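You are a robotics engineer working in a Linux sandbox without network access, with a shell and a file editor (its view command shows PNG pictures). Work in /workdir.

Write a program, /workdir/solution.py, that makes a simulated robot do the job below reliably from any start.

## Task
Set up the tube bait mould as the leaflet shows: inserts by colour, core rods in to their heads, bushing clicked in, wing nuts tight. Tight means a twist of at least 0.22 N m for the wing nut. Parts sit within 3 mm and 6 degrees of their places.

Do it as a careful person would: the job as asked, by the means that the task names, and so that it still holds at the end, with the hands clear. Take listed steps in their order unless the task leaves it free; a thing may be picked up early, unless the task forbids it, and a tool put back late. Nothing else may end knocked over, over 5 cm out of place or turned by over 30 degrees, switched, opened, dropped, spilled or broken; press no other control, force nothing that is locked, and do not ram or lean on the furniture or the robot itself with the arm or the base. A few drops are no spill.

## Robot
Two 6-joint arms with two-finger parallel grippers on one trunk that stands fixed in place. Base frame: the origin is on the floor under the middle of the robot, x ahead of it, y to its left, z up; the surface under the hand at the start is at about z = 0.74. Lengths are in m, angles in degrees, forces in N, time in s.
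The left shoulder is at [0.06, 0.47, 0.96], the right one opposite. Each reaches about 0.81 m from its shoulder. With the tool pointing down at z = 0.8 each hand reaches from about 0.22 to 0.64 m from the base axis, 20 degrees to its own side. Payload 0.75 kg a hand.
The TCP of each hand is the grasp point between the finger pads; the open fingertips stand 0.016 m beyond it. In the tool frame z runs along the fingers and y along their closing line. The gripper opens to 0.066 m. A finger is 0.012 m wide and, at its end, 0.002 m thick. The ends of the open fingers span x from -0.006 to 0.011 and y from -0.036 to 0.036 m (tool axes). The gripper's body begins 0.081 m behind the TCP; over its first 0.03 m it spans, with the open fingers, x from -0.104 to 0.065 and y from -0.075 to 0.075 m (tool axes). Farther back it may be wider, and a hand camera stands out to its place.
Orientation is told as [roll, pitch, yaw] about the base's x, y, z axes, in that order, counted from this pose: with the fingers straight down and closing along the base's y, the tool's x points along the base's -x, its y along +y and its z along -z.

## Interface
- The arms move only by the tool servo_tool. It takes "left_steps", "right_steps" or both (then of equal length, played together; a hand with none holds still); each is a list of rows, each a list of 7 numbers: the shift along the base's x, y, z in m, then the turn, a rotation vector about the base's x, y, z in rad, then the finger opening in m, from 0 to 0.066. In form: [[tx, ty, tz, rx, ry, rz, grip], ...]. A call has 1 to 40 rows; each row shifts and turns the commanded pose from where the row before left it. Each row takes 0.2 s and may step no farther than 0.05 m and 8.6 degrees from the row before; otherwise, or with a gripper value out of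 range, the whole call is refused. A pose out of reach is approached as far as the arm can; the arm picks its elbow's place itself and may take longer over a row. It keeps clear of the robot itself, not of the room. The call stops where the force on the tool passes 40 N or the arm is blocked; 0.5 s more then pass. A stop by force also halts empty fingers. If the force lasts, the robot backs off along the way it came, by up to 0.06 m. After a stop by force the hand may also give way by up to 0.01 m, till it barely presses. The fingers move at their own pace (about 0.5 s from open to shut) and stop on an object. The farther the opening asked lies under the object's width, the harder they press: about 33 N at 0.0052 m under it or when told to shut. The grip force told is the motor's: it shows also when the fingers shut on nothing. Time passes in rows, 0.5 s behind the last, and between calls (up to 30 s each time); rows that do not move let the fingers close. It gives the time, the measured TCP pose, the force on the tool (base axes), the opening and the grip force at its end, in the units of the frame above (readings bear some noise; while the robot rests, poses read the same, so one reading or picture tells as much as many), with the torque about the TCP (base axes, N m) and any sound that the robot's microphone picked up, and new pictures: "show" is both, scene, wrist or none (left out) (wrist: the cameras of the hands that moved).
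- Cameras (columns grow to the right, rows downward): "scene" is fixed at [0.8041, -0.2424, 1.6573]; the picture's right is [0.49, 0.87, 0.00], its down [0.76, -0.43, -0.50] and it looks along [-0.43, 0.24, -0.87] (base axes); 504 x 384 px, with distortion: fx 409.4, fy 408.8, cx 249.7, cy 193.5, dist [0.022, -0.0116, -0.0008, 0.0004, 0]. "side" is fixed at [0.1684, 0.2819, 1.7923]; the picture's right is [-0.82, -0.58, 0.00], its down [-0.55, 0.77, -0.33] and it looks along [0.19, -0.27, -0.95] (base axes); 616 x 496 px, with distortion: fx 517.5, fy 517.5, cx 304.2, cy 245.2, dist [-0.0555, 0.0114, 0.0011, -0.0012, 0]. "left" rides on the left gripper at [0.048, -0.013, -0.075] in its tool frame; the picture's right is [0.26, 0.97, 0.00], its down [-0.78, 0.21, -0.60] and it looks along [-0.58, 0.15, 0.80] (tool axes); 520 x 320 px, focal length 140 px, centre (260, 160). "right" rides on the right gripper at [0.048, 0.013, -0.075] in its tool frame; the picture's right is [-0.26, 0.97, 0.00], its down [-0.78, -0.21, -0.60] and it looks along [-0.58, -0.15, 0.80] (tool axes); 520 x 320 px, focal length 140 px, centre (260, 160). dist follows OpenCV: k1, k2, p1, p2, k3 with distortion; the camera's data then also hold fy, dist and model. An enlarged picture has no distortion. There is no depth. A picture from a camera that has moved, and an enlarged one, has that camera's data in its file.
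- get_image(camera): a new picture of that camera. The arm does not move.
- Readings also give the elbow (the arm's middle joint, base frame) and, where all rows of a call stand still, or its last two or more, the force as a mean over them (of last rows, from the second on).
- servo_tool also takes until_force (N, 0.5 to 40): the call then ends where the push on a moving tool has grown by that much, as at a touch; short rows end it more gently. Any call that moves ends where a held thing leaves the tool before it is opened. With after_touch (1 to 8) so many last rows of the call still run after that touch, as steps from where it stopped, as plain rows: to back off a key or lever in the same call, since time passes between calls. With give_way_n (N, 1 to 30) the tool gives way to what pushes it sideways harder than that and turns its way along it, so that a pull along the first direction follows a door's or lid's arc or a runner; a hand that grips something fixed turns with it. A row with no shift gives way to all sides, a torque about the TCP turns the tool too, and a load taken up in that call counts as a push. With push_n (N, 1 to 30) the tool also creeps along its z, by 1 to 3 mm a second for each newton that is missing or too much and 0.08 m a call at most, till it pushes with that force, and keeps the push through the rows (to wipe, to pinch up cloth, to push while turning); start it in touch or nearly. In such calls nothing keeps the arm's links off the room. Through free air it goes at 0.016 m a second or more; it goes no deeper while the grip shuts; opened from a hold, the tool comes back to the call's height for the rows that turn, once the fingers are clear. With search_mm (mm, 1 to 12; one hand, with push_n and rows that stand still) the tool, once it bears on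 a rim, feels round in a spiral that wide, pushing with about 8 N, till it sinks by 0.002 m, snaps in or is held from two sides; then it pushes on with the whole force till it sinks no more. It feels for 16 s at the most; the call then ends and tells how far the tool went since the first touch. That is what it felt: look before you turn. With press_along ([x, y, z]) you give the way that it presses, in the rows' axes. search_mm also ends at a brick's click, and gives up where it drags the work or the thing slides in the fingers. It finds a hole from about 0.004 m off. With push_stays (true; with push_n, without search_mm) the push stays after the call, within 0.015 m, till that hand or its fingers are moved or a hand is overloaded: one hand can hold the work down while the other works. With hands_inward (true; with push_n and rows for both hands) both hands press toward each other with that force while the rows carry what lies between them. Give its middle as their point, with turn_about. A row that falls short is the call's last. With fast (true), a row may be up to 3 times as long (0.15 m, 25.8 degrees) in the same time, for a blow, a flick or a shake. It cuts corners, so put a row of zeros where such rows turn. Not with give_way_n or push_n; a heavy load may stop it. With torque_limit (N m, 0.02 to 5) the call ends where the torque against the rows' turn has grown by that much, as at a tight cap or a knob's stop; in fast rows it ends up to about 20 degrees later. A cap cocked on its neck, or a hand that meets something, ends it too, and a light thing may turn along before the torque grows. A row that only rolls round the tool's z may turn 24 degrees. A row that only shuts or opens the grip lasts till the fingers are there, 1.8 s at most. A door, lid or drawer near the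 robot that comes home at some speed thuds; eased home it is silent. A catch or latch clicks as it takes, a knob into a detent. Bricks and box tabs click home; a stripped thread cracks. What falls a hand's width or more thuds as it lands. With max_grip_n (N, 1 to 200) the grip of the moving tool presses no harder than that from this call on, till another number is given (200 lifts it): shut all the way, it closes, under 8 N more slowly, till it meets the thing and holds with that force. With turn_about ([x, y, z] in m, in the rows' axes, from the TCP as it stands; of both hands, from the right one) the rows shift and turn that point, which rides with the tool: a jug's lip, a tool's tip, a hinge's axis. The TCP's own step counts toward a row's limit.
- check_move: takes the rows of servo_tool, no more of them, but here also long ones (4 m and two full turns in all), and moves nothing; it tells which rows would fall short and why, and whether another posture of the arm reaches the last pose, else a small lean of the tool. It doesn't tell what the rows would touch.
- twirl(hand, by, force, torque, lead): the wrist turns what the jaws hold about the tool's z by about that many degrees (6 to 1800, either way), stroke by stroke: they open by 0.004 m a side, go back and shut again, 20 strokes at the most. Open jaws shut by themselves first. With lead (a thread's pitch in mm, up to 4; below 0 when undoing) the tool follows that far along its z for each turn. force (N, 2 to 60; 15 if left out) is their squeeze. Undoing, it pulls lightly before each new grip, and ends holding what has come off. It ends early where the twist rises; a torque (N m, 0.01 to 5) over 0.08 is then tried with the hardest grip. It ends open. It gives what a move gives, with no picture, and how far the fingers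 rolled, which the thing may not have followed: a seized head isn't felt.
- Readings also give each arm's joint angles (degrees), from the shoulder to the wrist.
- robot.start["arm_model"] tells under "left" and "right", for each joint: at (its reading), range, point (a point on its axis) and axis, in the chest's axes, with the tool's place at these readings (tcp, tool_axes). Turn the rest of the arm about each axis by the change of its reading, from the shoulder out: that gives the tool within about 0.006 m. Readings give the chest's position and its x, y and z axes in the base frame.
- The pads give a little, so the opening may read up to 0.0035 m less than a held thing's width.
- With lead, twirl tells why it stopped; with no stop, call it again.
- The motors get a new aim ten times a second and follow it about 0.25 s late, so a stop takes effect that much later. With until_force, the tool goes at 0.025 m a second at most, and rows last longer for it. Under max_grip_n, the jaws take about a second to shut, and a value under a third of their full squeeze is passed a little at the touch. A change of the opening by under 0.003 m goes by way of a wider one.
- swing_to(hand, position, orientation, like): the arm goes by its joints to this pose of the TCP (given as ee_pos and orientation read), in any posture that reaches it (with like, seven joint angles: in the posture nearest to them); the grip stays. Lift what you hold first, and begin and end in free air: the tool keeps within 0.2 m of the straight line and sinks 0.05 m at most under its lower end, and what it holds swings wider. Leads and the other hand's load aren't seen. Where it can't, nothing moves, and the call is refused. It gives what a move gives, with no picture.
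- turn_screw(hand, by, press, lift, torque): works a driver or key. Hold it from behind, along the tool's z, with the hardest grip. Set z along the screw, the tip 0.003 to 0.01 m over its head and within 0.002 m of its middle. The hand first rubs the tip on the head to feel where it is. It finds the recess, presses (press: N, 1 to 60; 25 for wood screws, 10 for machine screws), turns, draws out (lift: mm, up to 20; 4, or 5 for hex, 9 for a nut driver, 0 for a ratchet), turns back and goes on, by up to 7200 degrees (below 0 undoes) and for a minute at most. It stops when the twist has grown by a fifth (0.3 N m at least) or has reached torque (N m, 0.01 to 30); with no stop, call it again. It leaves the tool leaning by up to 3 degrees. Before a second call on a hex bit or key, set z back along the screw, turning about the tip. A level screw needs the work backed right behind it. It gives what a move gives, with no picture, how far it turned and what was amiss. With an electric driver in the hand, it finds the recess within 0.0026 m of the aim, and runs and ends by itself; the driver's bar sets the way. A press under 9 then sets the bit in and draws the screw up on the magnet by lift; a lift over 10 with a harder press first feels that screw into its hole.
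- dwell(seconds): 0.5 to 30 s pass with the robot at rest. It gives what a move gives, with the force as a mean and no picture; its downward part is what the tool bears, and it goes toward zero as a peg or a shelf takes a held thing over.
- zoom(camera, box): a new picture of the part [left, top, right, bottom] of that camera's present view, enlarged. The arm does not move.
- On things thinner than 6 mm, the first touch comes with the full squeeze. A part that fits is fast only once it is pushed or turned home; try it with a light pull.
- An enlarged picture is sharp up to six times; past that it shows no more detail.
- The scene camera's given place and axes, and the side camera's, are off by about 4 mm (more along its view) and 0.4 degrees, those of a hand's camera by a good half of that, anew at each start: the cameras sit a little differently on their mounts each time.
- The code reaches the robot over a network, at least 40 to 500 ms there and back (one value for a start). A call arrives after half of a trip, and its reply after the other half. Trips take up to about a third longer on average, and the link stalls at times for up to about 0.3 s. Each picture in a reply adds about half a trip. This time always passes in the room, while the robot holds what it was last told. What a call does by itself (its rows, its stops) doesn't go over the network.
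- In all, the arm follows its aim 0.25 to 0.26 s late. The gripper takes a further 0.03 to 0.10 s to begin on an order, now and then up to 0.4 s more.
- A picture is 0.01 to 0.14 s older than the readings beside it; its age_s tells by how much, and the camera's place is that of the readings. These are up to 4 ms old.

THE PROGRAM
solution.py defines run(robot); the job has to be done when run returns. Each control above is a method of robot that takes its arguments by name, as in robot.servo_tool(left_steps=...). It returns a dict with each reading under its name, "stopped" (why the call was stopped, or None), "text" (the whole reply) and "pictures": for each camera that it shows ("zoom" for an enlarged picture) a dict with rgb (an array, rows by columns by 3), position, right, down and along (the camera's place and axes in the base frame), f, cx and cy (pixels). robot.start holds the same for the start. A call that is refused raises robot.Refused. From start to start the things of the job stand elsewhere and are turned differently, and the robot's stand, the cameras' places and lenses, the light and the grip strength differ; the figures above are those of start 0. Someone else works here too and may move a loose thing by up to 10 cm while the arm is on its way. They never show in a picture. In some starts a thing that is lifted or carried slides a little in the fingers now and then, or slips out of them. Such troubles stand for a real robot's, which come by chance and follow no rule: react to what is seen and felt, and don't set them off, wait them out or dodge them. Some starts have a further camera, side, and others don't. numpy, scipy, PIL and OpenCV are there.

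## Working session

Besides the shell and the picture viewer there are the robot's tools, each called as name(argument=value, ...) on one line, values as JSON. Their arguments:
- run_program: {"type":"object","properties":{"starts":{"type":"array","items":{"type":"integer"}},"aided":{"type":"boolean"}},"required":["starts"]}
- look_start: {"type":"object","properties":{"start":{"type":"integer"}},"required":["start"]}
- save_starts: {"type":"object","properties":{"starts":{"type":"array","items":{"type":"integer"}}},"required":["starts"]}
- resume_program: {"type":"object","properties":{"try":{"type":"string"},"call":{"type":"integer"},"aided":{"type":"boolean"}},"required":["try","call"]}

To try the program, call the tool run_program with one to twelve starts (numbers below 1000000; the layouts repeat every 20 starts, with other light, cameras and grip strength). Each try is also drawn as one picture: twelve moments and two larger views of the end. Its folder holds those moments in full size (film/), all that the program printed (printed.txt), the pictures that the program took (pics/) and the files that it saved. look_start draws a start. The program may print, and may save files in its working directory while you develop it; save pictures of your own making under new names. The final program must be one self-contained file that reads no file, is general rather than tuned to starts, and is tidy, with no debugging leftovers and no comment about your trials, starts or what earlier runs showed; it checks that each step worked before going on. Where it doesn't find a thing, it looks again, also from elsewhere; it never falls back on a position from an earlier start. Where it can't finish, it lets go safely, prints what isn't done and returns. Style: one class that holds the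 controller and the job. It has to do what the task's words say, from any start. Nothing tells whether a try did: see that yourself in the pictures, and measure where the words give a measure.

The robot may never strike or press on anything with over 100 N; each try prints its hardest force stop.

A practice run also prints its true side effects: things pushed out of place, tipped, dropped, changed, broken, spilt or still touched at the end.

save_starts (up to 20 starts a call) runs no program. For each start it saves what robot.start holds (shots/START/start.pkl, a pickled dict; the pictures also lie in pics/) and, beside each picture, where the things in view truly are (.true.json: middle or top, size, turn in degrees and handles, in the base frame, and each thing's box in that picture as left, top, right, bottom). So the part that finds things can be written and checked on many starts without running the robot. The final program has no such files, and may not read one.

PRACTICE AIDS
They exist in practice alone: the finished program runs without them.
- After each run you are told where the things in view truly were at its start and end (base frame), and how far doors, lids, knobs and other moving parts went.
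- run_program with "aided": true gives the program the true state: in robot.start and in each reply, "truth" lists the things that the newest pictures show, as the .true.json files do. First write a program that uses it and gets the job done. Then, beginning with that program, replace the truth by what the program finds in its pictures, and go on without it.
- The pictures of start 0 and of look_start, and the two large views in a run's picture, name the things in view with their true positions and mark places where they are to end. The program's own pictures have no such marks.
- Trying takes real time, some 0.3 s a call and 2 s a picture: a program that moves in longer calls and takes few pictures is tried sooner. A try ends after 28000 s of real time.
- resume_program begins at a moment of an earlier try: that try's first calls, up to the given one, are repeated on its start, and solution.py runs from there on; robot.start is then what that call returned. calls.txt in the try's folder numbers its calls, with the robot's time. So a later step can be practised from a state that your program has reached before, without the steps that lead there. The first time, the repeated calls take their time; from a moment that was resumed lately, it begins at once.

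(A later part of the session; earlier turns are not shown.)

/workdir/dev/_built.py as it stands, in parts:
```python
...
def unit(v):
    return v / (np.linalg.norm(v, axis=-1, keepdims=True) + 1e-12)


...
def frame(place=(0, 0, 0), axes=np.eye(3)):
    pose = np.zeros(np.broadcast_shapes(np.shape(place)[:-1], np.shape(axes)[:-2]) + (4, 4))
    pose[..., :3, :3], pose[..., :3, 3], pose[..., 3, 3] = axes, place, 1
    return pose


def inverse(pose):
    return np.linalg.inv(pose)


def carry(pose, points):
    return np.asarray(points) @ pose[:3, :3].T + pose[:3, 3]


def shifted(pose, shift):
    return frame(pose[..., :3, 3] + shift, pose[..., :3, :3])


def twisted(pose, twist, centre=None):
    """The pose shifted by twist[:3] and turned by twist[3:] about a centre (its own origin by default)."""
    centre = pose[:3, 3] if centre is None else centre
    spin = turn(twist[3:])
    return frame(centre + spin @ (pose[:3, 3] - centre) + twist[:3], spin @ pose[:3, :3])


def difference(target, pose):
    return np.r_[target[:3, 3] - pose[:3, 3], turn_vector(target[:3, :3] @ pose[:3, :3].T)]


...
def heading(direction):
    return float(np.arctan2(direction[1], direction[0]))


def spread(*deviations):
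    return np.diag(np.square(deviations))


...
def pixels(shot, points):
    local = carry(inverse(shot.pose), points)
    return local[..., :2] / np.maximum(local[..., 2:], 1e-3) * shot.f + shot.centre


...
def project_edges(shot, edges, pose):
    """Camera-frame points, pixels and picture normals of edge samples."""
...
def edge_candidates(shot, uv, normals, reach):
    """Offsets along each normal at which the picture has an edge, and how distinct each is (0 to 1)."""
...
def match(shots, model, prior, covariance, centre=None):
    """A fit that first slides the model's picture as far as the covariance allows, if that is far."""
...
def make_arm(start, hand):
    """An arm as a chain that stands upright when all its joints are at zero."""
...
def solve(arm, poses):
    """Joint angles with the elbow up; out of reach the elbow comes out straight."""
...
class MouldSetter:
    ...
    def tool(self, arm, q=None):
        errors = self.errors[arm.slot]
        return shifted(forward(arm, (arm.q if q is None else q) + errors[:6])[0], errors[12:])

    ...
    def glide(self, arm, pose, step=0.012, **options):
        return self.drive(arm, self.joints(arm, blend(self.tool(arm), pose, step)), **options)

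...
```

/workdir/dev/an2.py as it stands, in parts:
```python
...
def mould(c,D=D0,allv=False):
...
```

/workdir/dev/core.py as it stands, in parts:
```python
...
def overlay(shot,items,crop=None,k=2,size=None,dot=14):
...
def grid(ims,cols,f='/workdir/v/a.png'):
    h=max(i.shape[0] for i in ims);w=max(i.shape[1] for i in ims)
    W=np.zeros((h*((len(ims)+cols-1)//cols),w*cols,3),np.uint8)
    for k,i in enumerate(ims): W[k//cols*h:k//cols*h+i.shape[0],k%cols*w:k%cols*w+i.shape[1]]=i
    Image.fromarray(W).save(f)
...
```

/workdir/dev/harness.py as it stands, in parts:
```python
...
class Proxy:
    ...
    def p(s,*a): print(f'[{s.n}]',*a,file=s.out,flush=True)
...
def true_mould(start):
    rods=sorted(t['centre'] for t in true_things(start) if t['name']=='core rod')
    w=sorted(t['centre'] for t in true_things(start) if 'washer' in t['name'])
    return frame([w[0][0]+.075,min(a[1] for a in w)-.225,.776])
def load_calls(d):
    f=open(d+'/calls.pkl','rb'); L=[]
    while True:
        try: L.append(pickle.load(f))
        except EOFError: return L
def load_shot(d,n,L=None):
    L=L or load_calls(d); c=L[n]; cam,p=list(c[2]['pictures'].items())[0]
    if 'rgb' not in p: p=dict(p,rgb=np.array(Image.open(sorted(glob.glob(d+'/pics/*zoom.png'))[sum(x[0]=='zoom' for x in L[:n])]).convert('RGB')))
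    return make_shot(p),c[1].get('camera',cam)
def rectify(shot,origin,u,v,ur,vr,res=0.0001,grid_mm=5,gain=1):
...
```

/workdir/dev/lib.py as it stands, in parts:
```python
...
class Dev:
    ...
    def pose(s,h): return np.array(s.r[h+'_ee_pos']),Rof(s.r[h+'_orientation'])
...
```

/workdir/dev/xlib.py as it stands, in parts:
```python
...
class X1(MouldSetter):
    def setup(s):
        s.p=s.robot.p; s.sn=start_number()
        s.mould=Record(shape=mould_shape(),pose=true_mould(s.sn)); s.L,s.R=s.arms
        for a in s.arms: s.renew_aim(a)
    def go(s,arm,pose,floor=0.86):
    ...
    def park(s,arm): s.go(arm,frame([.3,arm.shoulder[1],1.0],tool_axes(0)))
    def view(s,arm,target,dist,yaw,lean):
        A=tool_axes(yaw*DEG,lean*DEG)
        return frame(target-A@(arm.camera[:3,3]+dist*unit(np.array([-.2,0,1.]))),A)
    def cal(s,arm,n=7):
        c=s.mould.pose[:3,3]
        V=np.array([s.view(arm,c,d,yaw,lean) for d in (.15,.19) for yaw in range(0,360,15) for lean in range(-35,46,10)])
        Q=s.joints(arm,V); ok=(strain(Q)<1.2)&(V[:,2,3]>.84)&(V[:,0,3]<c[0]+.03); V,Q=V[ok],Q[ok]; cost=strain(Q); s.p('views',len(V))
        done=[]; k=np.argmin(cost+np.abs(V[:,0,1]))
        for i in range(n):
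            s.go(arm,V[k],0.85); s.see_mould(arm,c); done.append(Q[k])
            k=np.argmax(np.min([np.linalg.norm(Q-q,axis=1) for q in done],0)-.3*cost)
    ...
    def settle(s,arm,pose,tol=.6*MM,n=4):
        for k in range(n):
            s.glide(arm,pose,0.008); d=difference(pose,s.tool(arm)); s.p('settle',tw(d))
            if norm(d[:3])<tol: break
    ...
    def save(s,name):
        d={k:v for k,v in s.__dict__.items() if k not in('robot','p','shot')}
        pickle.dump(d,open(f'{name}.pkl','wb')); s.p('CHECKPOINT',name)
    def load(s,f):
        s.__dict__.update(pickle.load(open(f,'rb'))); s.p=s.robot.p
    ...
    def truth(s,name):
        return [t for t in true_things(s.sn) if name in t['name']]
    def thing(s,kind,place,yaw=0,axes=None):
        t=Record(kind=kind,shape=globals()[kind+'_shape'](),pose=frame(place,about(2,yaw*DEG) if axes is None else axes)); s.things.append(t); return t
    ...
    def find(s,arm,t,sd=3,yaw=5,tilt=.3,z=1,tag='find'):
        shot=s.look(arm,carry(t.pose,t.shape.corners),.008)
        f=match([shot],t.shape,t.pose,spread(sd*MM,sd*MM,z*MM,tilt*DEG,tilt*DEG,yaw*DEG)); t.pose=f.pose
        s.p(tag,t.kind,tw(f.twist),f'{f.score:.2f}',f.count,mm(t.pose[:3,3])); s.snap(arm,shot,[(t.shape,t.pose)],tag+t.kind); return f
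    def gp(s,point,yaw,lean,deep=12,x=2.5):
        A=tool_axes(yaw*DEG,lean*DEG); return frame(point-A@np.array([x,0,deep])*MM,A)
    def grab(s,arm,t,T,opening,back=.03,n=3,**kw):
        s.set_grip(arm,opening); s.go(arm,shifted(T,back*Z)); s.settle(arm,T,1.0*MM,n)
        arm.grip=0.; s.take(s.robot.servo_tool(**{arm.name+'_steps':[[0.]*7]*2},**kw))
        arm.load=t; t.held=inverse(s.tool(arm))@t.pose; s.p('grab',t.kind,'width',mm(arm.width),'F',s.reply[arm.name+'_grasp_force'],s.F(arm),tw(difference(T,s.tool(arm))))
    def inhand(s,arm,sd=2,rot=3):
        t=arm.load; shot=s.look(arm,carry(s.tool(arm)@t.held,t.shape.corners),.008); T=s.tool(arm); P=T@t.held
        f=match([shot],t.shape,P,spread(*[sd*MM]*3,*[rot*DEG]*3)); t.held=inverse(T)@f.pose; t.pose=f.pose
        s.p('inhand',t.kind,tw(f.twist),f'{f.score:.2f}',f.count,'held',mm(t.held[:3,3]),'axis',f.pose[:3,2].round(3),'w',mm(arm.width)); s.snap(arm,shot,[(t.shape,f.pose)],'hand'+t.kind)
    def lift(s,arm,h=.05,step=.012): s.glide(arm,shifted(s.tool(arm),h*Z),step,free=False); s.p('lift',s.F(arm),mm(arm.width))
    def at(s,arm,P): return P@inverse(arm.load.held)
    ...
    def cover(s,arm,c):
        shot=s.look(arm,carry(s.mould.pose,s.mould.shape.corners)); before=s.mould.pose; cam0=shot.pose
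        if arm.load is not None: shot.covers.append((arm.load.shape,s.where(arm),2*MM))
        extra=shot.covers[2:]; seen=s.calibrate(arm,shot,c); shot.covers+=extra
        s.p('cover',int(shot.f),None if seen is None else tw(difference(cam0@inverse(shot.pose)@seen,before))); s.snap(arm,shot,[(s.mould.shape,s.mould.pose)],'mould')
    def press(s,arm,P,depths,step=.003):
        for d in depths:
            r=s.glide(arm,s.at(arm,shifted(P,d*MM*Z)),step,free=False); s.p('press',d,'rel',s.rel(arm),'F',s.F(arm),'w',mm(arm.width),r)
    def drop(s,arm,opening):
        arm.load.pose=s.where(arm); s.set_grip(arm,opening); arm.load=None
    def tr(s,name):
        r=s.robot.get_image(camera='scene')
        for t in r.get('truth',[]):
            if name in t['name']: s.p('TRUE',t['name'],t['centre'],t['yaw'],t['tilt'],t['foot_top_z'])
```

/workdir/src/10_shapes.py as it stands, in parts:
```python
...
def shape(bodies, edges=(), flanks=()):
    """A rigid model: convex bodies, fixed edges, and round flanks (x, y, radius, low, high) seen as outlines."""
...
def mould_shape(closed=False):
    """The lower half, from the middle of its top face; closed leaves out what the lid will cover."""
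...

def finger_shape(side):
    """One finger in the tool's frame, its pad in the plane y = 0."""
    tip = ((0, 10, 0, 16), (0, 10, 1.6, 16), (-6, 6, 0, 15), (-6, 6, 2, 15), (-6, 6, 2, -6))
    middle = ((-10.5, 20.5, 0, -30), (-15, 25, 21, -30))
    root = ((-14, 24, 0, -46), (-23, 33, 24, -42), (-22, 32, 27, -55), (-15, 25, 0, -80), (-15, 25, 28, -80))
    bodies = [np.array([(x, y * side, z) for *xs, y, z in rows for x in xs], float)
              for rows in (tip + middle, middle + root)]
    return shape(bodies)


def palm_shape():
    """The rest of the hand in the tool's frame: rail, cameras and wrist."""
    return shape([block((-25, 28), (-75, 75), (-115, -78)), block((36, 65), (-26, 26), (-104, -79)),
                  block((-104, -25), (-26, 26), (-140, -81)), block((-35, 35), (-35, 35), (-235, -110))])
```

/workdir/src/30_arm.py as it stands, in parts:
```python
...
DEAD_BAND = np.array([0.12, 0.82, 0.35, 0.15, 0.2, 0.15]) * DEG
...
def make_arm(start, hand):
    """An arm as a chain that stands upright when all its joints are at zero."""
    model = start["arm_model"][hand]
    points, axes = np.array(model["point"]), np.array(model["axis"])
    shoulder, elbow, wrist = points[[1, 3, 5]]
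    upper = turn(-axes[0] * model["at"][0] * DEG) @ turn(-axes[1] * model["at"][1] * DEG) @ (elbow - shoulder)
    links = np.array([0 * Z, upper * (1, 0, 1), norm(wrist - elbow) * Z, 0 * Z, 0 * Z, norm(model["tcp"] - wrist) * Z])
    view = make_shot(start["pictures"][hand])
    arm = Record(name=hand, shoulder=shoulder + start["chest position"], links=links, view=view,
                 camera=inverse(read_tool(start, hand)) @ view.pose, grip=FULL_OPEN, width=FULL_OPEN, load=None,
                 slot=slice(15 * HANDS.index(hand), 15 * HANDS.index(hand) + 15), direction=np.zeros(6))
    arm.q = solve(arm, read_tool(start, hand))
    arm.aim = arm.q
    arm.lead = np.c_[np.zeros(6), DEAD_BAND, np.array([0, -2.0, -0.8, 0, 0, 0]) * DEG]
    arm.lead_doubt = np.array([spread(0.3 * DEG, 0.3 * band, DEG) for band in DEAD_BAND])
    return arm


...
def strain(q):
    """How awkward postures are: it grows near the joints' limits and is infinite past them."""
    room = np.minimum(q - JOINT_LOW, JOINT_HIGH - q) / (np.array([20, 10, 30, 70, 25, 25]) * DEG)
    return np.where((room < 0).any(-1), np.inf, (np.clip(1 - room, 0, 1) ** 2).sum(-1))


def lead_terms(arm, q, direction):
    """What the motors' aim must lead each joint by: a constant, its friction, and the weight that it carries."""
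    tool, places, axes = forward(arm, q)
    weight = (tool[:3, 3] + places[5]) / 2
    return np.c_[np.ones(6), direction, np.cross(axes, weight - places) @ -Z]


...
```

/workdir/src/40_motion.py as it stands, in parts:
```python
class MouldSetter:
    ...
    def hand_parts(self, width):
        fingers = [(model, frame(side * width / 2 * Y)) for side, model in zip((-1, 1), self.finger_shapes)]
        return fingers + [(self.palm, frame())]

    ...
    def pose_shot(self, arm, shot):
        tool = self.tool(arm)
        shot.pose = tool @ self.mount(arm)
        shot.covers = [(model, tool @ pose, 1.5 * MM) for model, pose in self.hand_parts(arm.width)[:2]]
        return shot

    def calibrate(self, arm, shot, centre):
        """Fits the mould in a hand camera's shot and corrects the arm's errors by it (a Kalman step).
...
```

```bash
cd /workdir/dev; cat > t9.py <<'EOF'
from xlib import *
for st in (1,2,5):
    d=f'/workdir/runs/013_start{st}'; print(st); ls=open(d+'/log.txt').read().split('\n')
    for i,l in enumerate(ls):
        if 'fingers' in l: print('  ',l,end='')
        if 'cal' in l and not any('cal' in x for x in ls[i+1:i+3]): print('\n',l)
    print()
d='/workdir/runs/013_start2'; L=load_calls(d); ims=[]
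for l in open(d+'/log.txt'):
    if 'fingers left' in l:
        shot,_=load_shot(d,int(l[1:l.index(']')]),L); ims.append(((shot.rgb/255.)**.55*255).astype(np.uint8))
grid(ims,3)
EOF
python t9.py
```

```text
1

 [19] cal 322 [-0.9 -0.4 -0. ]mm [0.02 0.11 0.02]deg [-0.2  0.4 -0.3  0.5 -0.8 -1.6] [-3.  -0.7  3.3]
   [23] fingers left 0.066   [26] fingers left 0.05   [29] fingers left 0.0341   [32] fingers left 0.0181   [35] fingers left 0.0042   [38] fingers left 0.0001
 [43] cal 225 [ -2.1 -11.5  -0.2]mm [-3.01  1.01  2.96]deg [ 0.2  0.2 -0.2 -0.3 -1.7  4.1] [0.3 0.5 0.3]

2

 [17] cal 342 [0.3 0.4 0. ]mm [0.04 0.04 0.05]deg [ 0.4  0.3 -0.1 -1.1  1.8  0.4] [ 2.2 -2.4 -3.2]
   [21] fingers left 0.0658   [24] fingers left 0.0498   [27] fingers left 0.0341   [30] fingers left 0.018   [33] fingers left 0.0039   [36] fingers left 0.0
 [53] cal 335 [-0.2 -0.  -0.3]mm [-0.06  0.1  -0.06]deg [-0.5 -0.1 -0.1  3.4  0.1 -1.4] [-0.7 -2.2  2.9]
   [57] fingers right 0.0661   [60] fingers right 0.0502   [63] fingers right 0.0341   [66] fingers right 0.018   [69] fingers right 0.0038   [72] fingers right 0.0
5

 [19] cal 233 None [-0.3 -0.2 -0.3  0.5  0.2  2.6] [-0.5 -0.5 -0.2]
   [23] fingers left 0.0659   [26] fingers left 0.0501   [29] fingers left 0.034   [32] fingers left 0.0181   [35] fingers left 0.0036   [38] fingers left 0.0001
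 [56] cal 327 [0.  0.1 0.2]mm [-0.03  0.05  0.  ]deg [ 1.6  0.3 -0.5 -2.2 -1.3  0. ] [ 0.9 -1.1  2.8]
   [60] fingers right 0.0658   [63] fingers right 0.0502   [66] fingers right 0.034   [69] fingers right 0.0181   [72] fingers right 0.004   [75] fingers right 0.0
```

View /workdir/v/a.png

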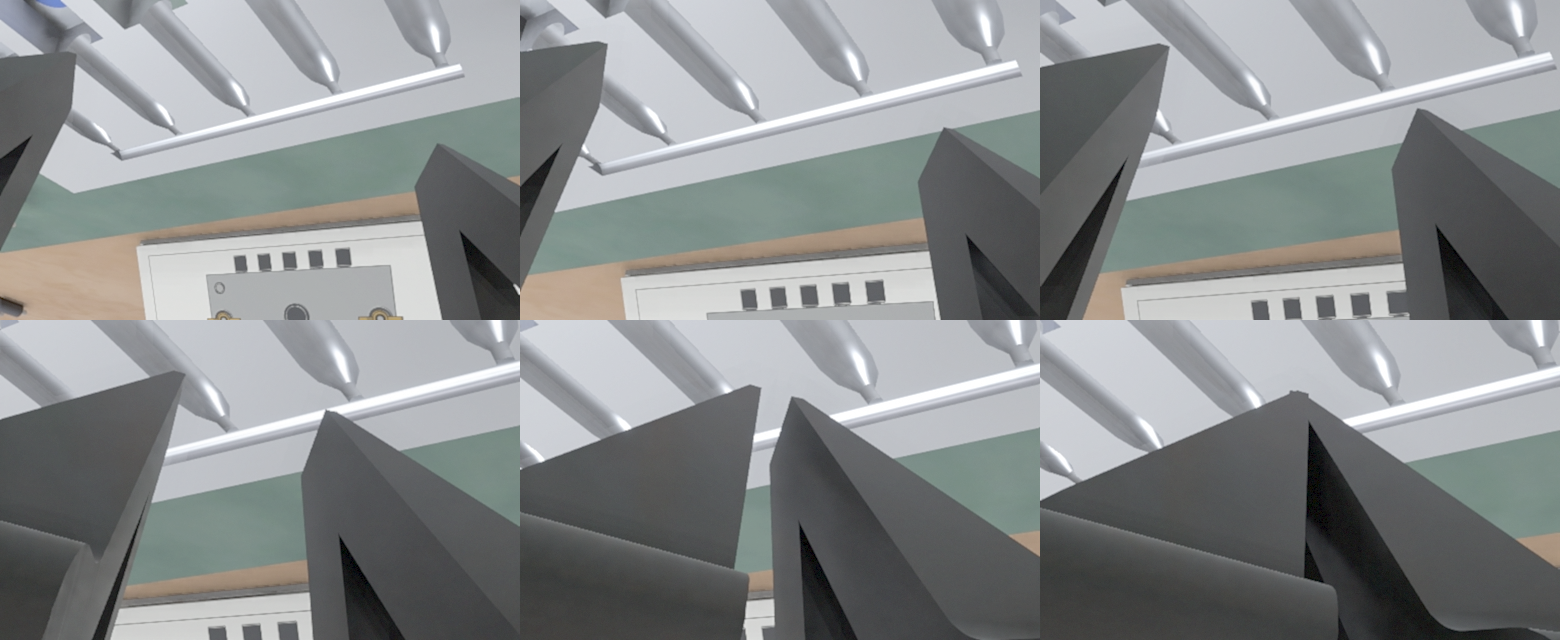

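```bash
cd /workdir/dev; cat > t9.py <<'EOF'
from xlib import *
from scipy.optimize import least_squares
sets={}
for st in (1,2,5):
    d=f'/workdir/runs/013_start{st}'; L=load_calls(d)
    for l in open(d+'/log.txt'):
        if 'fingers' in l:
            h,w=l.split()[2:4]; shot,_=load_shot(d,int(l[1:l.index(']')]),L); shot.pose=make_arm(L[0][2],h).camera; shot.w=float(w)
            sets.setdefault((st,h),[]).append(shot)
S=sets[2,'left']; print(mm(S[0].pose[:3,3]))
obs={'A':[(0,-1,75,53),(0,1,439,144),(2,-1,128,46),(2,1,377,109),(3,-1,186,54),(3,1,326,90),(4,-1,241,67),(4,1,272,77)],
'B':[(0,-1,72,110),(0,1,415,187),(2,1,352,168),(3,1,302,155),(4,1,250,144)],
'N':[(0,-1,30,137),(0,1,460,231),(2,-1,87,156),(2,1,396,225),(3,1,339,214),(4,1,279,200)]}
for k,o in obs.items():
    r=least_squares(lambda p:np.concatenate([pixels(S[i],np.array([p[0],p[3]+sd*(p[1]+S[i].w*500),p[2]])*MM)-(u,v) for i,sd,u,v in o]),[5,0,10,0]); print(k,r.x.round(2),np.abs(r.fun).max())
pickle.dump(sets,open('fing.pkl','wb'))
EOF
python t9.py
```

```text
[ 47.6 -12.8 -75.4]
A [ 6.2  -0.06 17.9   1.98] 1.8041399380272196
B [-4.03 -0.1  18.58  2.21] 2.81773256847562
N [-0.06  1.75  0.28  2.01] 1.944408522342144
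```

```bash
cd /workdir/dev; cat > t9.py <<'EOF'
from xlib import *
from scipy.optimize import least_squares
sets=pickle.load(open('fing.pkl','rb'))
kin={}
for st in (2,5):
    D=pickle.load(open(f'/workdir/runs/013_start{st}/both.pkl','rb'))
    for a in D['arms']: kin[st,a.name]=D['errors'][a.slot][6:12]
D=pickle.load(open(f'/workdir/runs/011_start1/calL.pkl','rb')); kin[1,'left']=D['errors'][6:12]
D=pickle.load(open(f'/workdir/runs/011_start0/calR.pkl','rb')); print('start0 R',tw(D['errors'][21:27]))
def segs(p):
    xa,xb,z,xc,yc,xd,xe,ye,t,yn,zn,xf,xg=p
    A,B,C,Dd,A2,E=(xa,0,z),(xb,0,z),(xc,yc,-5),(xd,yc,-5),(xa,t,z),(xe,ye,-5); N=((xa+xb)/2,yn,zn)
    return [(A,B),(B,Dd),(A,C),(A2,E),(N,(xf,yc+1,-12)),(N,(xg,yc+1,-12))]
def pts(p,w):
    out=[]
    for sd in (-1,1):
        for a,b in segs(p):
            a,b=np.array(a,float),np.array(b,float); t=(np.arange(12)+.5)[:,None]/12; P=a+t*(b-a); d=np.tile(unit(b-a),(12,1)); P[:,1]=sd*(P[:,1]+w*500); d[:,1]*=sd
            out.append(np.c_[P*MM,d])
    return np.vstack(out)
p=np.array([8.3,-1.8,15,12,2,-5.5,13,10,1.2,1.8,-3,5,1.5]); T={k:v.copy() for k,v in kin.items()}; keys=list(sets)
T[5,'left'][:]=0
base={k:sets[k][0].pose.copy() for k in keys}
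def vis(shot,w):
    m=np.ones((2,6,12),bool); ey=shot.pose[1,3]
    for i,sd in enumerate((-1,1)):
        if (ey*sd-w/2)>-.008: m[i,[0,1,4,5]]=False
        if w<.01: m[i,1]=False; m[i,4:]=False
        if w<.002: m[:]=False
    return m.ravel()
for width in (14,10,7,5,3,2,1.5,1,1):
    data=[]
    for j,k in enumerate(keys):
        for s in sets[k]:
            s.pose=twisted(base[k],T[k]); e=pts(p,s.w); _,uv,n=project_edges(s,e,frame()); ok=vis(s,s.w)&(uv>5).all(1)&(uv<s.size-5).all(1)
            off,wt=edge_candidates(s,uv,n,int(2.5*width+2)); sh=wt*np.exp(-.5*(off/width)**2); W=sh.sum(1)/(sh.sum(1)+.15)*ok
            data.append((j,s,uv+n*((sh*off).sum(1)/(sh.sum(1)+1e-9))[:,None],n,np.sqrt(W)))
    def res(x):
        r=[]
        for j,s,uv,n,W in data:
            s.pose=twisted(base[keys[j]],x[13+6*j:19+6*j]*[MM,MM,MM,DEG,DEG,DEG]); r.append(((pixels(s,pts(x[:13],s.w)[:,:3])-uv)*n).sum(1)*W/np.hypot(1,width/2))
        for j,k in enumerate(keys): r.append((x[13+6*j:19+6*j]-kin[k]/[MM,MM,MM,DEG,DEG,DEG])/np.array([.5,.5,.5,.1,.1,.1])/(5 if k==(5,'left') else 1))
        return np.concatenate(r+[(x[:13]-p)/3])
    x=least_squares(res,np.r_[p,np.concatenate([T[k]/[MM,MM,MM,DEG,DEG,DEG] for k in keys])],max_nfev=4).x; p=x[:13]
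    for j,k in enumerate(keys): T[k]=x[13+6*j:19+6*j]*[MM,MM,MM,DEG,DEG,DEG]
print(p.round(2))
for k in keys: print(k,'fing',tw(T[k]),'kin',tw(kin[k]))
ims=[]
for k,i in (((2,'left'),0),((2,'left'),3),((2,'left'),4),((5,'right'),1),((5,'right'),3),((1,'left'),2)):
    s=sets[k][i]; s.pose=twisted(base[k],T[k]); im=((s.rgb/255.)**.55*255).astype(np.uint8)
    for u in pixels(s,pts(p,s.w)[vis(s,s.w),:3]): cv2.circle(im,(int(u[0]*16-8),int(u[1]*16-8)),16,(255,0,255),-1,cv2.LINE_AA,4)
    ims.append(im)
grid(ims,3)
EOF
python t9.py
```

```text
start0 R [-0.7  0.6  3. ]mm [-0.17 -0.08 -0.03]deg
[ 8.06 -1.97 16.56 12.34  2.06 -9.45 12.43 11.01  1.63  1.75 -5.75  3.78  0.06]
(1, 'left') fing [-3.6 -0.   4.4]mm [0.26 0.13 0.07]deg kin [-2.8 -0.7  3.2]mm [ 0.17  0.1  -0.  ]deg
(2, 'left') fing [ 1.9 -2.  -2.5]mm [0.06 0.26 0.07]deg kin [ 2.2 -2.4 -3.4]mm [-0.02  0.1   0.02]deg
(2, 'right') fing [ 0.1 -2.4  2.3]mm [-0.11  0.1   0.12]deg kin [-0.7 -2.2  2.9]mm [0.04 0.01 0.01]deg
(5, 'left') fing [ 4.8 -3.8  1.8]mm [-3.54 -3.68  0.51]deg kin [-1. -1.  0.]mm [-0.02  0.03  0.03]deg
(5, 'right') fing [ 1.  -2.3  2.6]mm [ 0.3  -0.01 -0.04]deg kin [ 0.9 -1.1  2.8]mm [ 0.32 -0.06  0.01]deg
```

View /workdir/v/a.png

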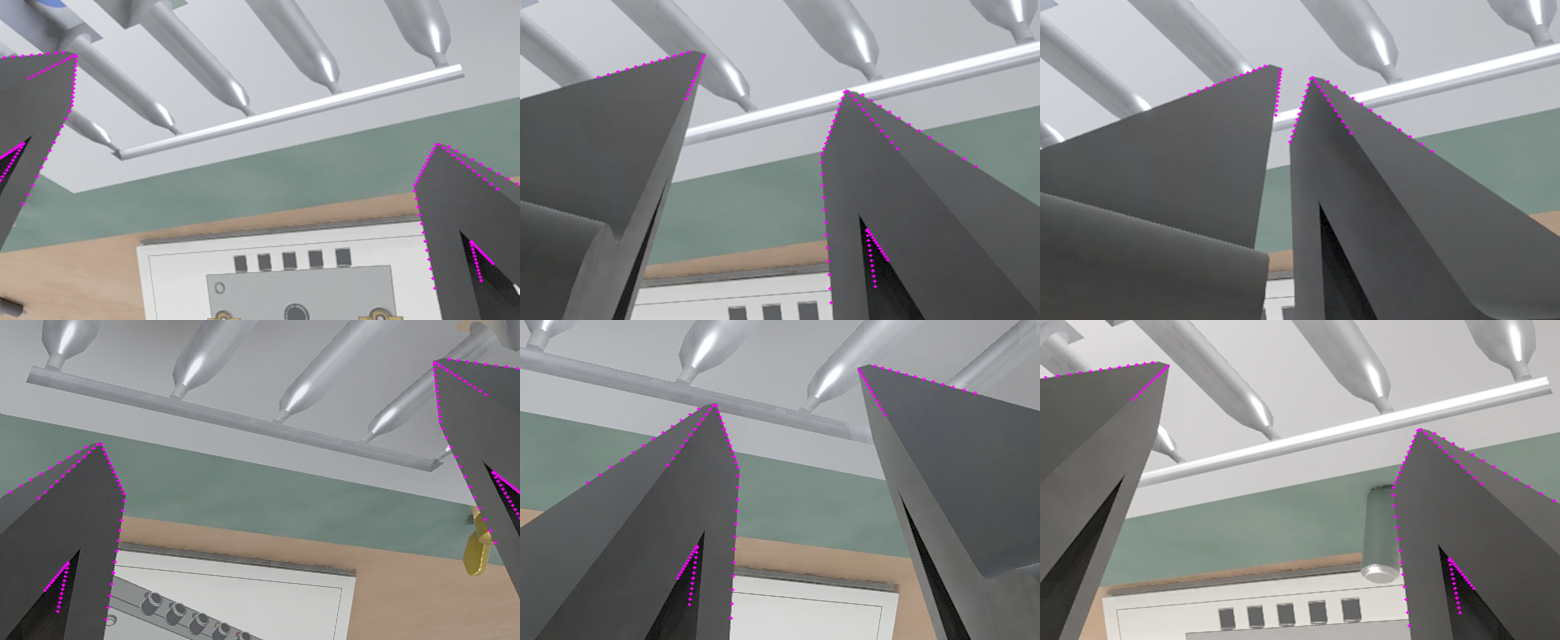

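```bash
cd /workdir/dev; python - <<'EOF'
f='/workdir/src/10_shapes.py'; s=open(f).read()
a=s.index('def finger_shape'); b=s.index('def palm_shape')
s=s[:a]+'''def finger_shape(side):
    """One finger in the tool's frame, its tip in the plane y = 0."""
    tip = ((-2, 8, 0, 16.5), (-2, 8, 1.7, 16.5))
    middle = ((-16, 17.5, 4.4, -30), (-14, 19, 22, -30))
    root = ((-18, 22, 5, -46), (-23, 33, 24, -42), (-22, 32, 27, -55), (-15, 25, 0, -80), (-15, 25, 28, -80))
    bodies = [np.array([(x, y * side, z) for *xs, y, z in rows for x in xs], float)
              for rows in (tip + middle, middle + root)]
    return shape(bodies)


'''+s[b:]
open(f,'w').write(s)
f='/workdir/src/40_motion.py'; s=open(f).read()
s=s.replace("shot.covers = [(model, tool @ pose, 1.5 * MM) for model, pose in self.hand_parts(arm.width)[:2]]","shot.covers = [(model, tool @ pose, 0.7 * MM) for model, pose in self.hand_parts(arm.width)[:2]]")
open(f,'w').write(s)
EOF
grep -a cal /workdir/runs/013_start5/log.txt | head -8;  grep -a cal /workdir/runs/013_start1/log.txt | tail -2
cat > t9.py <<'EOF'
from xlib import *
d='/workdir/runs/013_start5'; L=load_calls(d); ims=[]
ns=[int(l[1:l.index(']')]) for l in open(d+'/log.txt') if '] cal' in l][:7]
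class R: start=L[0][2]
J=X1(R); J.mould=Record(shape=mould_shape(),pose=true_mould(5)); a=J.arms[0]
for n in ns[:6]:
    shot,_=load_shot(d,n,L); a.q=solve(a,shot.pose@inverse(a.camera)); J.pose_shot(a,shot)
    r=J.calibrate(a,shot,J.mould.pose[:3,3]); print(r is None,(J.errors[:6]/DEG).round(1),mm(J.errors[6:9]))
    ims.append(overlay(shot,[(J.mould.shape,J.mould.pose)],k=1))
grid(ims,3)
EOF
python t9.py
```

```text
[5] cal 237 [-6.7 11.3 -5.7]mm [-1.18  0.51  3.49]deg [-0.3 -0.2 -0.3  0.5  0.2  2.6] [-0.5 -0.5 -0.2]
[8] cal 261 None [-0.3 -0.2 -0.3  0.5  0.2  2.6] [-0.5 -0.5 -0.2]
[10] cal 322 None [-0.3 -0.2 -0.3  0.5  0.2  2.6] [-0.5 -0.5 -0.2]
[12] cal 238 None [-0.3 -0.2 -0.3  0.5  0.2  2.6] [-0.5 -0.5 -0.2]
[15] cal 398 None [-0.3 -0.2 -0.3  0.5  0.2  2.6] [-0.5 -0.5 -0.2]
[17] cal 289 None [-0.3 -0.2 -0.3  0.5  0.2  2.6] [-0.5 -0.5 -0.2]
[19] cal 233 None [-0.3 -0.2 -0.3  0.5  0.2  2.6] [-0.5 -0.5 -0.2]
[43] cal 307 [  9.2 -19.9  -3.8]mm [-0.13  1.89 -2.73]deg [ 1.3  0.2 -0.1 -2.1 -1.5 -0.1] [ 0.6  0.6 -0.2]
[19] cal 322 [-0.9 -0.4 -0. ]mm [0.02 0.11 0.02]deg [-0.2  0.4 -0.3  0.5 -0.8 -1.6] [-3.  -0.7  3.3]
[43] cal 225 [ -2.1 -11.5  -0.2]mm [-3.01  1.01  2.96]deg [ 0.2  0.2 -0.2 -0.3 -1.7  4.1] [0.3 0.5 0.3]
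False [-0.9  0.2 -0.   4.7 -1.8  2.1] [ 0.4 -0.3  0.1]
False [-1.1  0.3 -0.2  4.6 -1.9  2.1] [-3.1  2.3  0.9]
False [-1.1  0.4 -0.3  4.5 -2.   2.4] [-2.8  2.4  0.6]
False [-1.1  0.4 -0.2  4.6 -2.   2.2] [-2.7  2.6  1.1]
False [-1.1  0.3 -0.2  4.5 -1.9  2.3] [-2.7  2.6  1.2]
False [-1.1  0.3 -0.3  4.5 -1.8  2.3] [-2.7  2.7  0.7]
```

View /workdir/v/a.png

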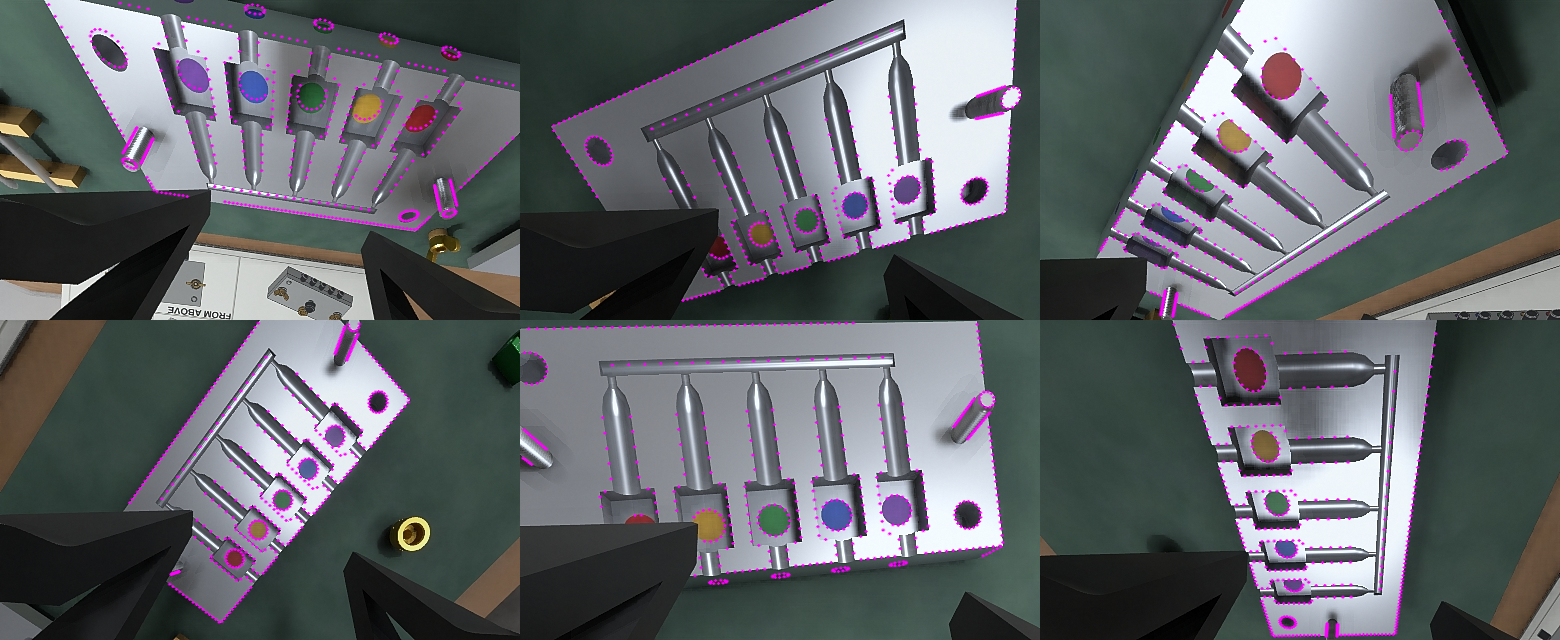

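```bash
cd /workdir/dev; cat >> t9.py <<'EOF'
ims=[]
for n in (ns[1],ns[4],ns[5]):
    shot,_=load_shot(d,n,L); a.q=solve(a,shot.pose@inverse(a.camera)); J.pose_shot(a,shot)
    P=J.calibrate(a,shot,J.mould.pose[:3,3]); print(mm(carry(inverse(P),shot.pose[:3,3])))
    ims.append(rectify(shot,P[:3,3],P[:3,0],P[:3,1],(-55,-3),(-16,46),.0001,5,1.2))
grid(ims,3)
EOF
python t9.py | tail -3
```

```text
[  3.7 -17.1 141.1]
[-87.1   3.2 168.1]
[ 17.4  68.9 165.8]
```

View /workdir/v/a.png

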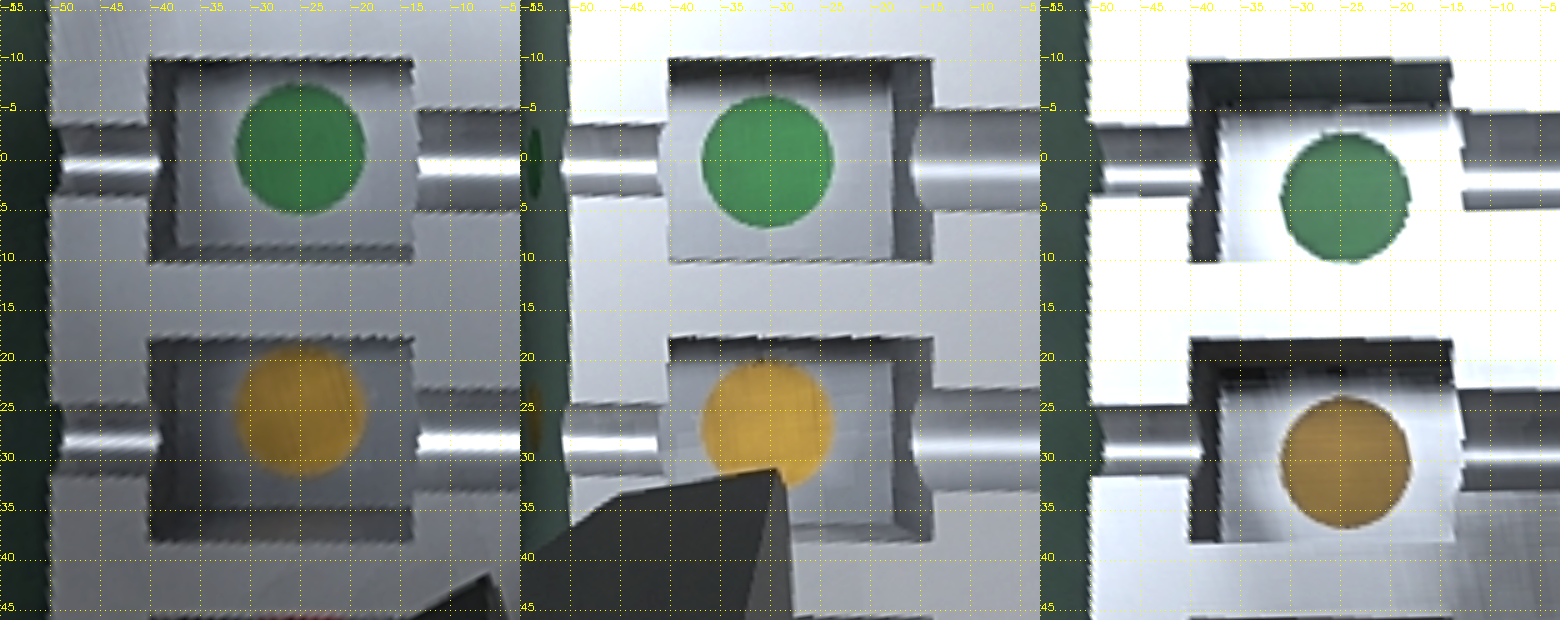

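```bash
cd /workdir; python - <<'EOF'
f='/workdir/src/30_arm.py'; s=open(f).read()
s=s.replace('''    arm.lead = np.c_[np.zeros(6), DEAD_BAND, np.array([0, -2.0, -0.8, 0, 0, 0]) * DEG]
    arm.lead_doubt = np.array([spread(0.3 * DEG, 0.3 * band, DEG) for band in DEAD_BAND])''','''    arm.lead = np.c_[np.zeros(6), DEAD_BAND, np.array([0, -1.6, -1.2, 0, 0, 0]) * DEG, np.full(6, -0.3 * DEG)]
    arm.lead_doubt = np.array([spread(0.3 * DEG, 0.3 * band, DEG, 0.3 * DEG) for band in DEAD_BAND])''')
s=s.replace('''    return np.c_[np.ones(6), direction, np.cross(axes, weight - places) @ -Z]''','''    return np.c_[np.ones(6), direction, np.cross(axes, weight - places) @ -Z,
                 np.cross(axes, tool[:3, 3] - places) @ -Z * arm.weight]''')
s=s.replace("load=None,\n","load=None,\n                 weight=0.0,")
s=s.replace("weight=0.0,                 slot","weight=0.0, slot")
s=s.replace("a constant, its friction, and the weight that it carries","a constant, its friction, the arm's weight and the load's")
open(f,'w').write(s)
f='/workdir/dev/xlib.py'; s=open(f).read()
s=s.replace("ok=(strain(Q)<1.2)","ok=(strain(Q)<1.2)&(np.abs(Q[:,5])<155*DEG)")
s=s.replace("f=match([shot],t.shape,P,spread(*[sd*MM]*3,*[rot*DEG]*3));","f=fit([shot],t.shape,P,spread(*[sd*MM]*3,*[rot*DEG]*3),centre=T[:3,3],widths=(9,7,5,4,3,2,1.4,1,.7,.7));")
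open(f,'w').write(s)
EOF
cat > dev/exp.py <<'EOF'
from xlib import *
def run(robot):
    J=X1(Proxy(robot)); J.setup(); p=J.p; L,R=J.arms
    if J.sn==1:
        J.park(R); J.cal(L,6); a=L; M=J.mould.pose
        lid=J.thing('lid',carry(M,[.05,.29,-.013]))
        J.go(a,J.view(a,lid.pose[:3,3],.2,-45,10)); J.find(a,lid,yaw=2)
        T=J.gp(carry(lid.pose,[0,0,.030]),-45,15,8); J.grab(a,lid,T,.05,.04); a.weight=6.5
        J.glide(a,shifted(T,.01*Z),.004,free=False); J.glide(a,shifted(T,.06*Z)); p('up',tw(difference(shifted(T,.06*Z),J.tool(a)))); J.inhand(a)
        P=J.mould.pose
        J.go(a,J.at(a,shifted(P,[.0,.13,.05])),.86); J.cover(a,P[:3,3]); J.inhand(a,1,1); P=J.mould.pose
        J.go(a,J.at(a,shifted(P,.034*Z)),.84); J.cover(a,P[:3,3]); J.inhand(a,1,1); P=J.mould.pose; J.save('lidover')
        J.settle(a,J.at(a,shifted(P,.028*Z)),.8*MM)
        J.press(a,P,[22,18,14,10,5,0,-4,-8]); J.inhand(a,1,1); J.tr('lid'); a.weight=0
        J.glide(a,J.at(a,P),free=False); J.drop(a,.05); J.lift(a,.05); J.tr('lid'); J.save('lidon')
        J.mould.shape=mould_shape(True)
        w=J.thing('washer',carry(M,[-.075,.225,-.0145]))
        J.go(a,J.view(a,w.pose[:3,3],.13,-45,0)); J.find(a,w)
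        J.grab(a,w,J.gp(w.pose[:3,3],-45,0,13),.04); J.lift(a,.06); J.inhand(a)
        P=J.mould.pose@frame([0,.085,.0145]); J.go(a,J.at(a,shifted(P,.02*Z)),.85); J.inhand(a,1,1); J.save('washer')
        J.settle(a,J.at(a,shifted(P,.015*Z)),.8*MM); J.press(a,P,[10,6,3,0,-3]); J.drop(a,.04); J.lift(a,.05); J.tr('washer')
        n=J.thing('nut',carry(M,[-.075,.335,-.019]))
        J.go(a,J.view(a,n.pose[:3,3],.13,0,0)); J.find(a,n,z=2)
        J.grab(a,n,J.gp(carry(n.pose,[0,0,.006]),0,0,13),.035); J.lift(a,.06); J.inhand(a)
        P=J.mould.pose@frame([0,.085,.025]); J.go(a,J.at(a,shifted(P,.01*Z)),.86); J.inhand(a,1,1); J.settle(a,J.at(a,shifted(P,.003*Z)),.8*MM); J.save('nut')
        J.press(a,P,[-1,-3,-5,-7]); J.inhand(a,1,1); J.save('nuton')
    else:
        J.park(L); J.cal(R,6); a=R; M=J.mould.pose; off=M[:3,3]-true_mould(J.sn)[:3,3]; J.save('cal')
        for name,k in (('purple',-2),('blue',-1)):
            t=J.truth(name)[0]; yaw=(t['yaw']+90-45+90)%180-90+45; o=J.thing('insert',t['centre']+off,yaw)
            J.go(a,J.view(a,o.pose[:3,3],.13,yaw,0)); J.find(a,o); yaw=heading(o.pose[:3,0])/DEG
            J.grab(a,o,J.gp(carry(o.pose,[0,0,.005]),yaw,0,14),.036); J.lift(a,.06); J.inhand(a)
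            P=J.mould.pose@frame([-.027,.028*k,.008]); J.go(a,J.at(a,shifted(P,.015*Z)),.85); J.cover(a,P[:3,3]); J.inhand(a,1,1); P=J.mould.pose@frame([-.027,.028*k,.008])
            J.settle(a,J.at(a,shifted(P,.003*Z)),.8*MM); J.save(name)
            J.press(a,P,[-1,-3,-5,-7,-9,-11,-13]); J.inhand(a,1,1); J.tr(name); J.drop(a,.025); J.lift(a,.05); J.tr(name)
EOF
```

```text
(no output)
```

run_program(starts=[1,21], aided=true)

```text
start 1: the program ran to its end; ended at 173 s after 92 calls; force stops 0; side effects: tm lower is still touched; picture: runs/014_start1/film.png
truly, at the start (base frame, m): guide pin middle [0.537, -0.005, 0.766], turned -32.0 degrees; guide pin middle [0.312, 0.342, 0.766], turned -63.0 degrees; red skirt insert middle [0.379, -0.276, 0.759], turned -136.0 degrees; core rod middle [0.476, -0.19, 0.765], turned -90.0 degrees; gold skirt insert middle [0.394, -0.371, 0.759], turned -54.0 degrees; core rod middle [0.476, -0.228, 0.765], turned -90.0 degrees; green skirt insert middle [0.276, -0.179, 0.759], turned -46.0 degrees; core rod middle [0.476, -0.266, 0.765], turned -90.0 degrees; blue skirt insert middle [0.31, -0.307, 0.759], turned 110.0 degrees; core rod middle [0.476, -0.304, 0.765], turned -90.0 degrees; purple skirt insert middle [0.354, -0.225, 0.759], turned 144.0 degrees; core rod middle [0.476, -0.342, 0.765], turned -90.0 degrees; tube mould lid middle [0.485, 0.29, 0.784], turned -90.0 degrees; clamp washer middle [0.36, 0.225, 0.761], turned -90.0 degrees; clamp washer middle [0.36, 0.275, 0.761], turned -90.0 degrees; sprue bushing middle [0.425, -0.132, 0.762], turned -101.0 degrees
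truly, at the end (base frame, m): guide pin middle [0.537, -0.005, 0.766], turned -32.0 degrees; guide pin middle [0.312, 0.342, 0.766], turned -63.0 degrees; red skirt insert middle [0.379, -0.276, 0.759], turned -136.0 degrees; core rod middle [0.476, -0.19, 0.765], turned -90.0 degrees; gold skirt insert middle [0.394, -0.371, 0.759], turned -54.0 degrees; core rod middle [0.476, -0.228, 0.765], turned -90.0 degrees; green skirt insert middle [0.276, -0.179, 0.759], turned -46.0 degrees; core rod middle [0.476, -0.266, 0.765], turned -90.0 degrees; blue skirt insert middle [0.31, -0.307, 0.759], turned 110.0 degrees; core rod middle [0.476, -0.304, 0.765], turned -90.0 degrees; purple skirt insert middle [0.354, -0.225, 0.759], turned 144.0 degrees; core rod middle [0.476, -0.342, 0.765], turned -90.0 degrees; tube mould lid middle [0.444, 0.003, 0.812], turned -85.0 degrees; clamp washer middle [0.436, 0.085, 0.794], turned -91.0 degrees; clamp washer middle [0.36, 0.275, 0.761], turned -90.0 degrees; sprue bushing middle [0.425, -0.132, 0.762], turned -101.0 degrees

start 21: the program ran to its end; ended at 127 s after 76 calls; force stops 0; side effects: none; picture: runs/014_start21/film.png
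truly, at the start (base frame, m): guide pin middle [0.537, -0.005, 0.766], turned -33.0 degrees; guide pin middle [0.312, 0.342, 0.766], turned -63.0 degrees; red skirt insert middle [0.379, -0.276, 0.759], turned -136.0 degrees; core rod middle [0.475, -0.19, 0.765], turned -90.0 degrees; gold skirt insert middle [0.394, -0.371, 0.759], turned -54.0 degrees; core rod middle [0.475, -0.228, 0.765], turned -90.0 degrees; green skirt insert middle [0.276, -0.179, 0.759], turned -46.0 degrees; core rod middle [0.475, -0.266, 0.765], turned -90.0 degrees; blue skirt insert middle [0.31, -0.307, 0.759], turned 110.0 degrees; core rod middle [0.475, -0.304, 0.765], turned -90.0 degrees; purple skirt insert middle [0.354, -0.225, 0.759], turned 144.0 degrees; core rod middle [0.475, -0.342, 0.765], turned -90.0 degrees; tube mould lid middle [0.485, 0.29, 0.784], turned -90.0 degrees; clamp washer middle [0.36, 0.225, 0.761], turned -90.0 degrees; clamp washer middle [0.36, 0.275, 0.761], turned -90.0 degrees; sprue bushing middle [0.425, -0.132, 0.762], turned -101.0 degrees
truly, at the end (base frame, m): guide pin middle [0.537, -0.005, 0.766], turned -33.0 degrees; guide pin middle [0.312, 0.342, 0.766], turned -63.0 degrees; red skirt insert middle [0.379, -0.276, 0.759], turned -136.0 degrees; core rod middle [0.475, -0.19, 0.765], turned -90.0 degrees; gold skirt insert middle [0.394, -0.371, 0.759], turned -54.0 degrees; core rod middle [0.475, -0.228, 0.765], turned -90.0 degrees; green skirt insert middle [0.276, -0.179, 0.759], turned -46.0 degrees; core rod middle [0.475, -0.266, 0.765], turned -90.0 degrees; blue skirt insert middle [0.408, -0.028, 0.775], turned 90.0 degrees; core rod middle [0.475, -0.304, 0.765], turned -90.0 degrees; purple skirt insert middle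 [0.408, -0.057, 0.775], turned 90.0 degrees; core rod middle [0.475, -0.342, 0.765], turned -90.0 degrees; tube mould lid middle [0.485, 0.29, 0.784], turned -90.0 degrees; clamp washer middle [0.36, 0.225, 0.761], turned -90.0 degrees; clamp washer middle [0.36, 0.275, 0.761], turned -90.0 degrees; sprue bushing middle [0.425, -0.132, 0.762], turned -101.0 degrees
```

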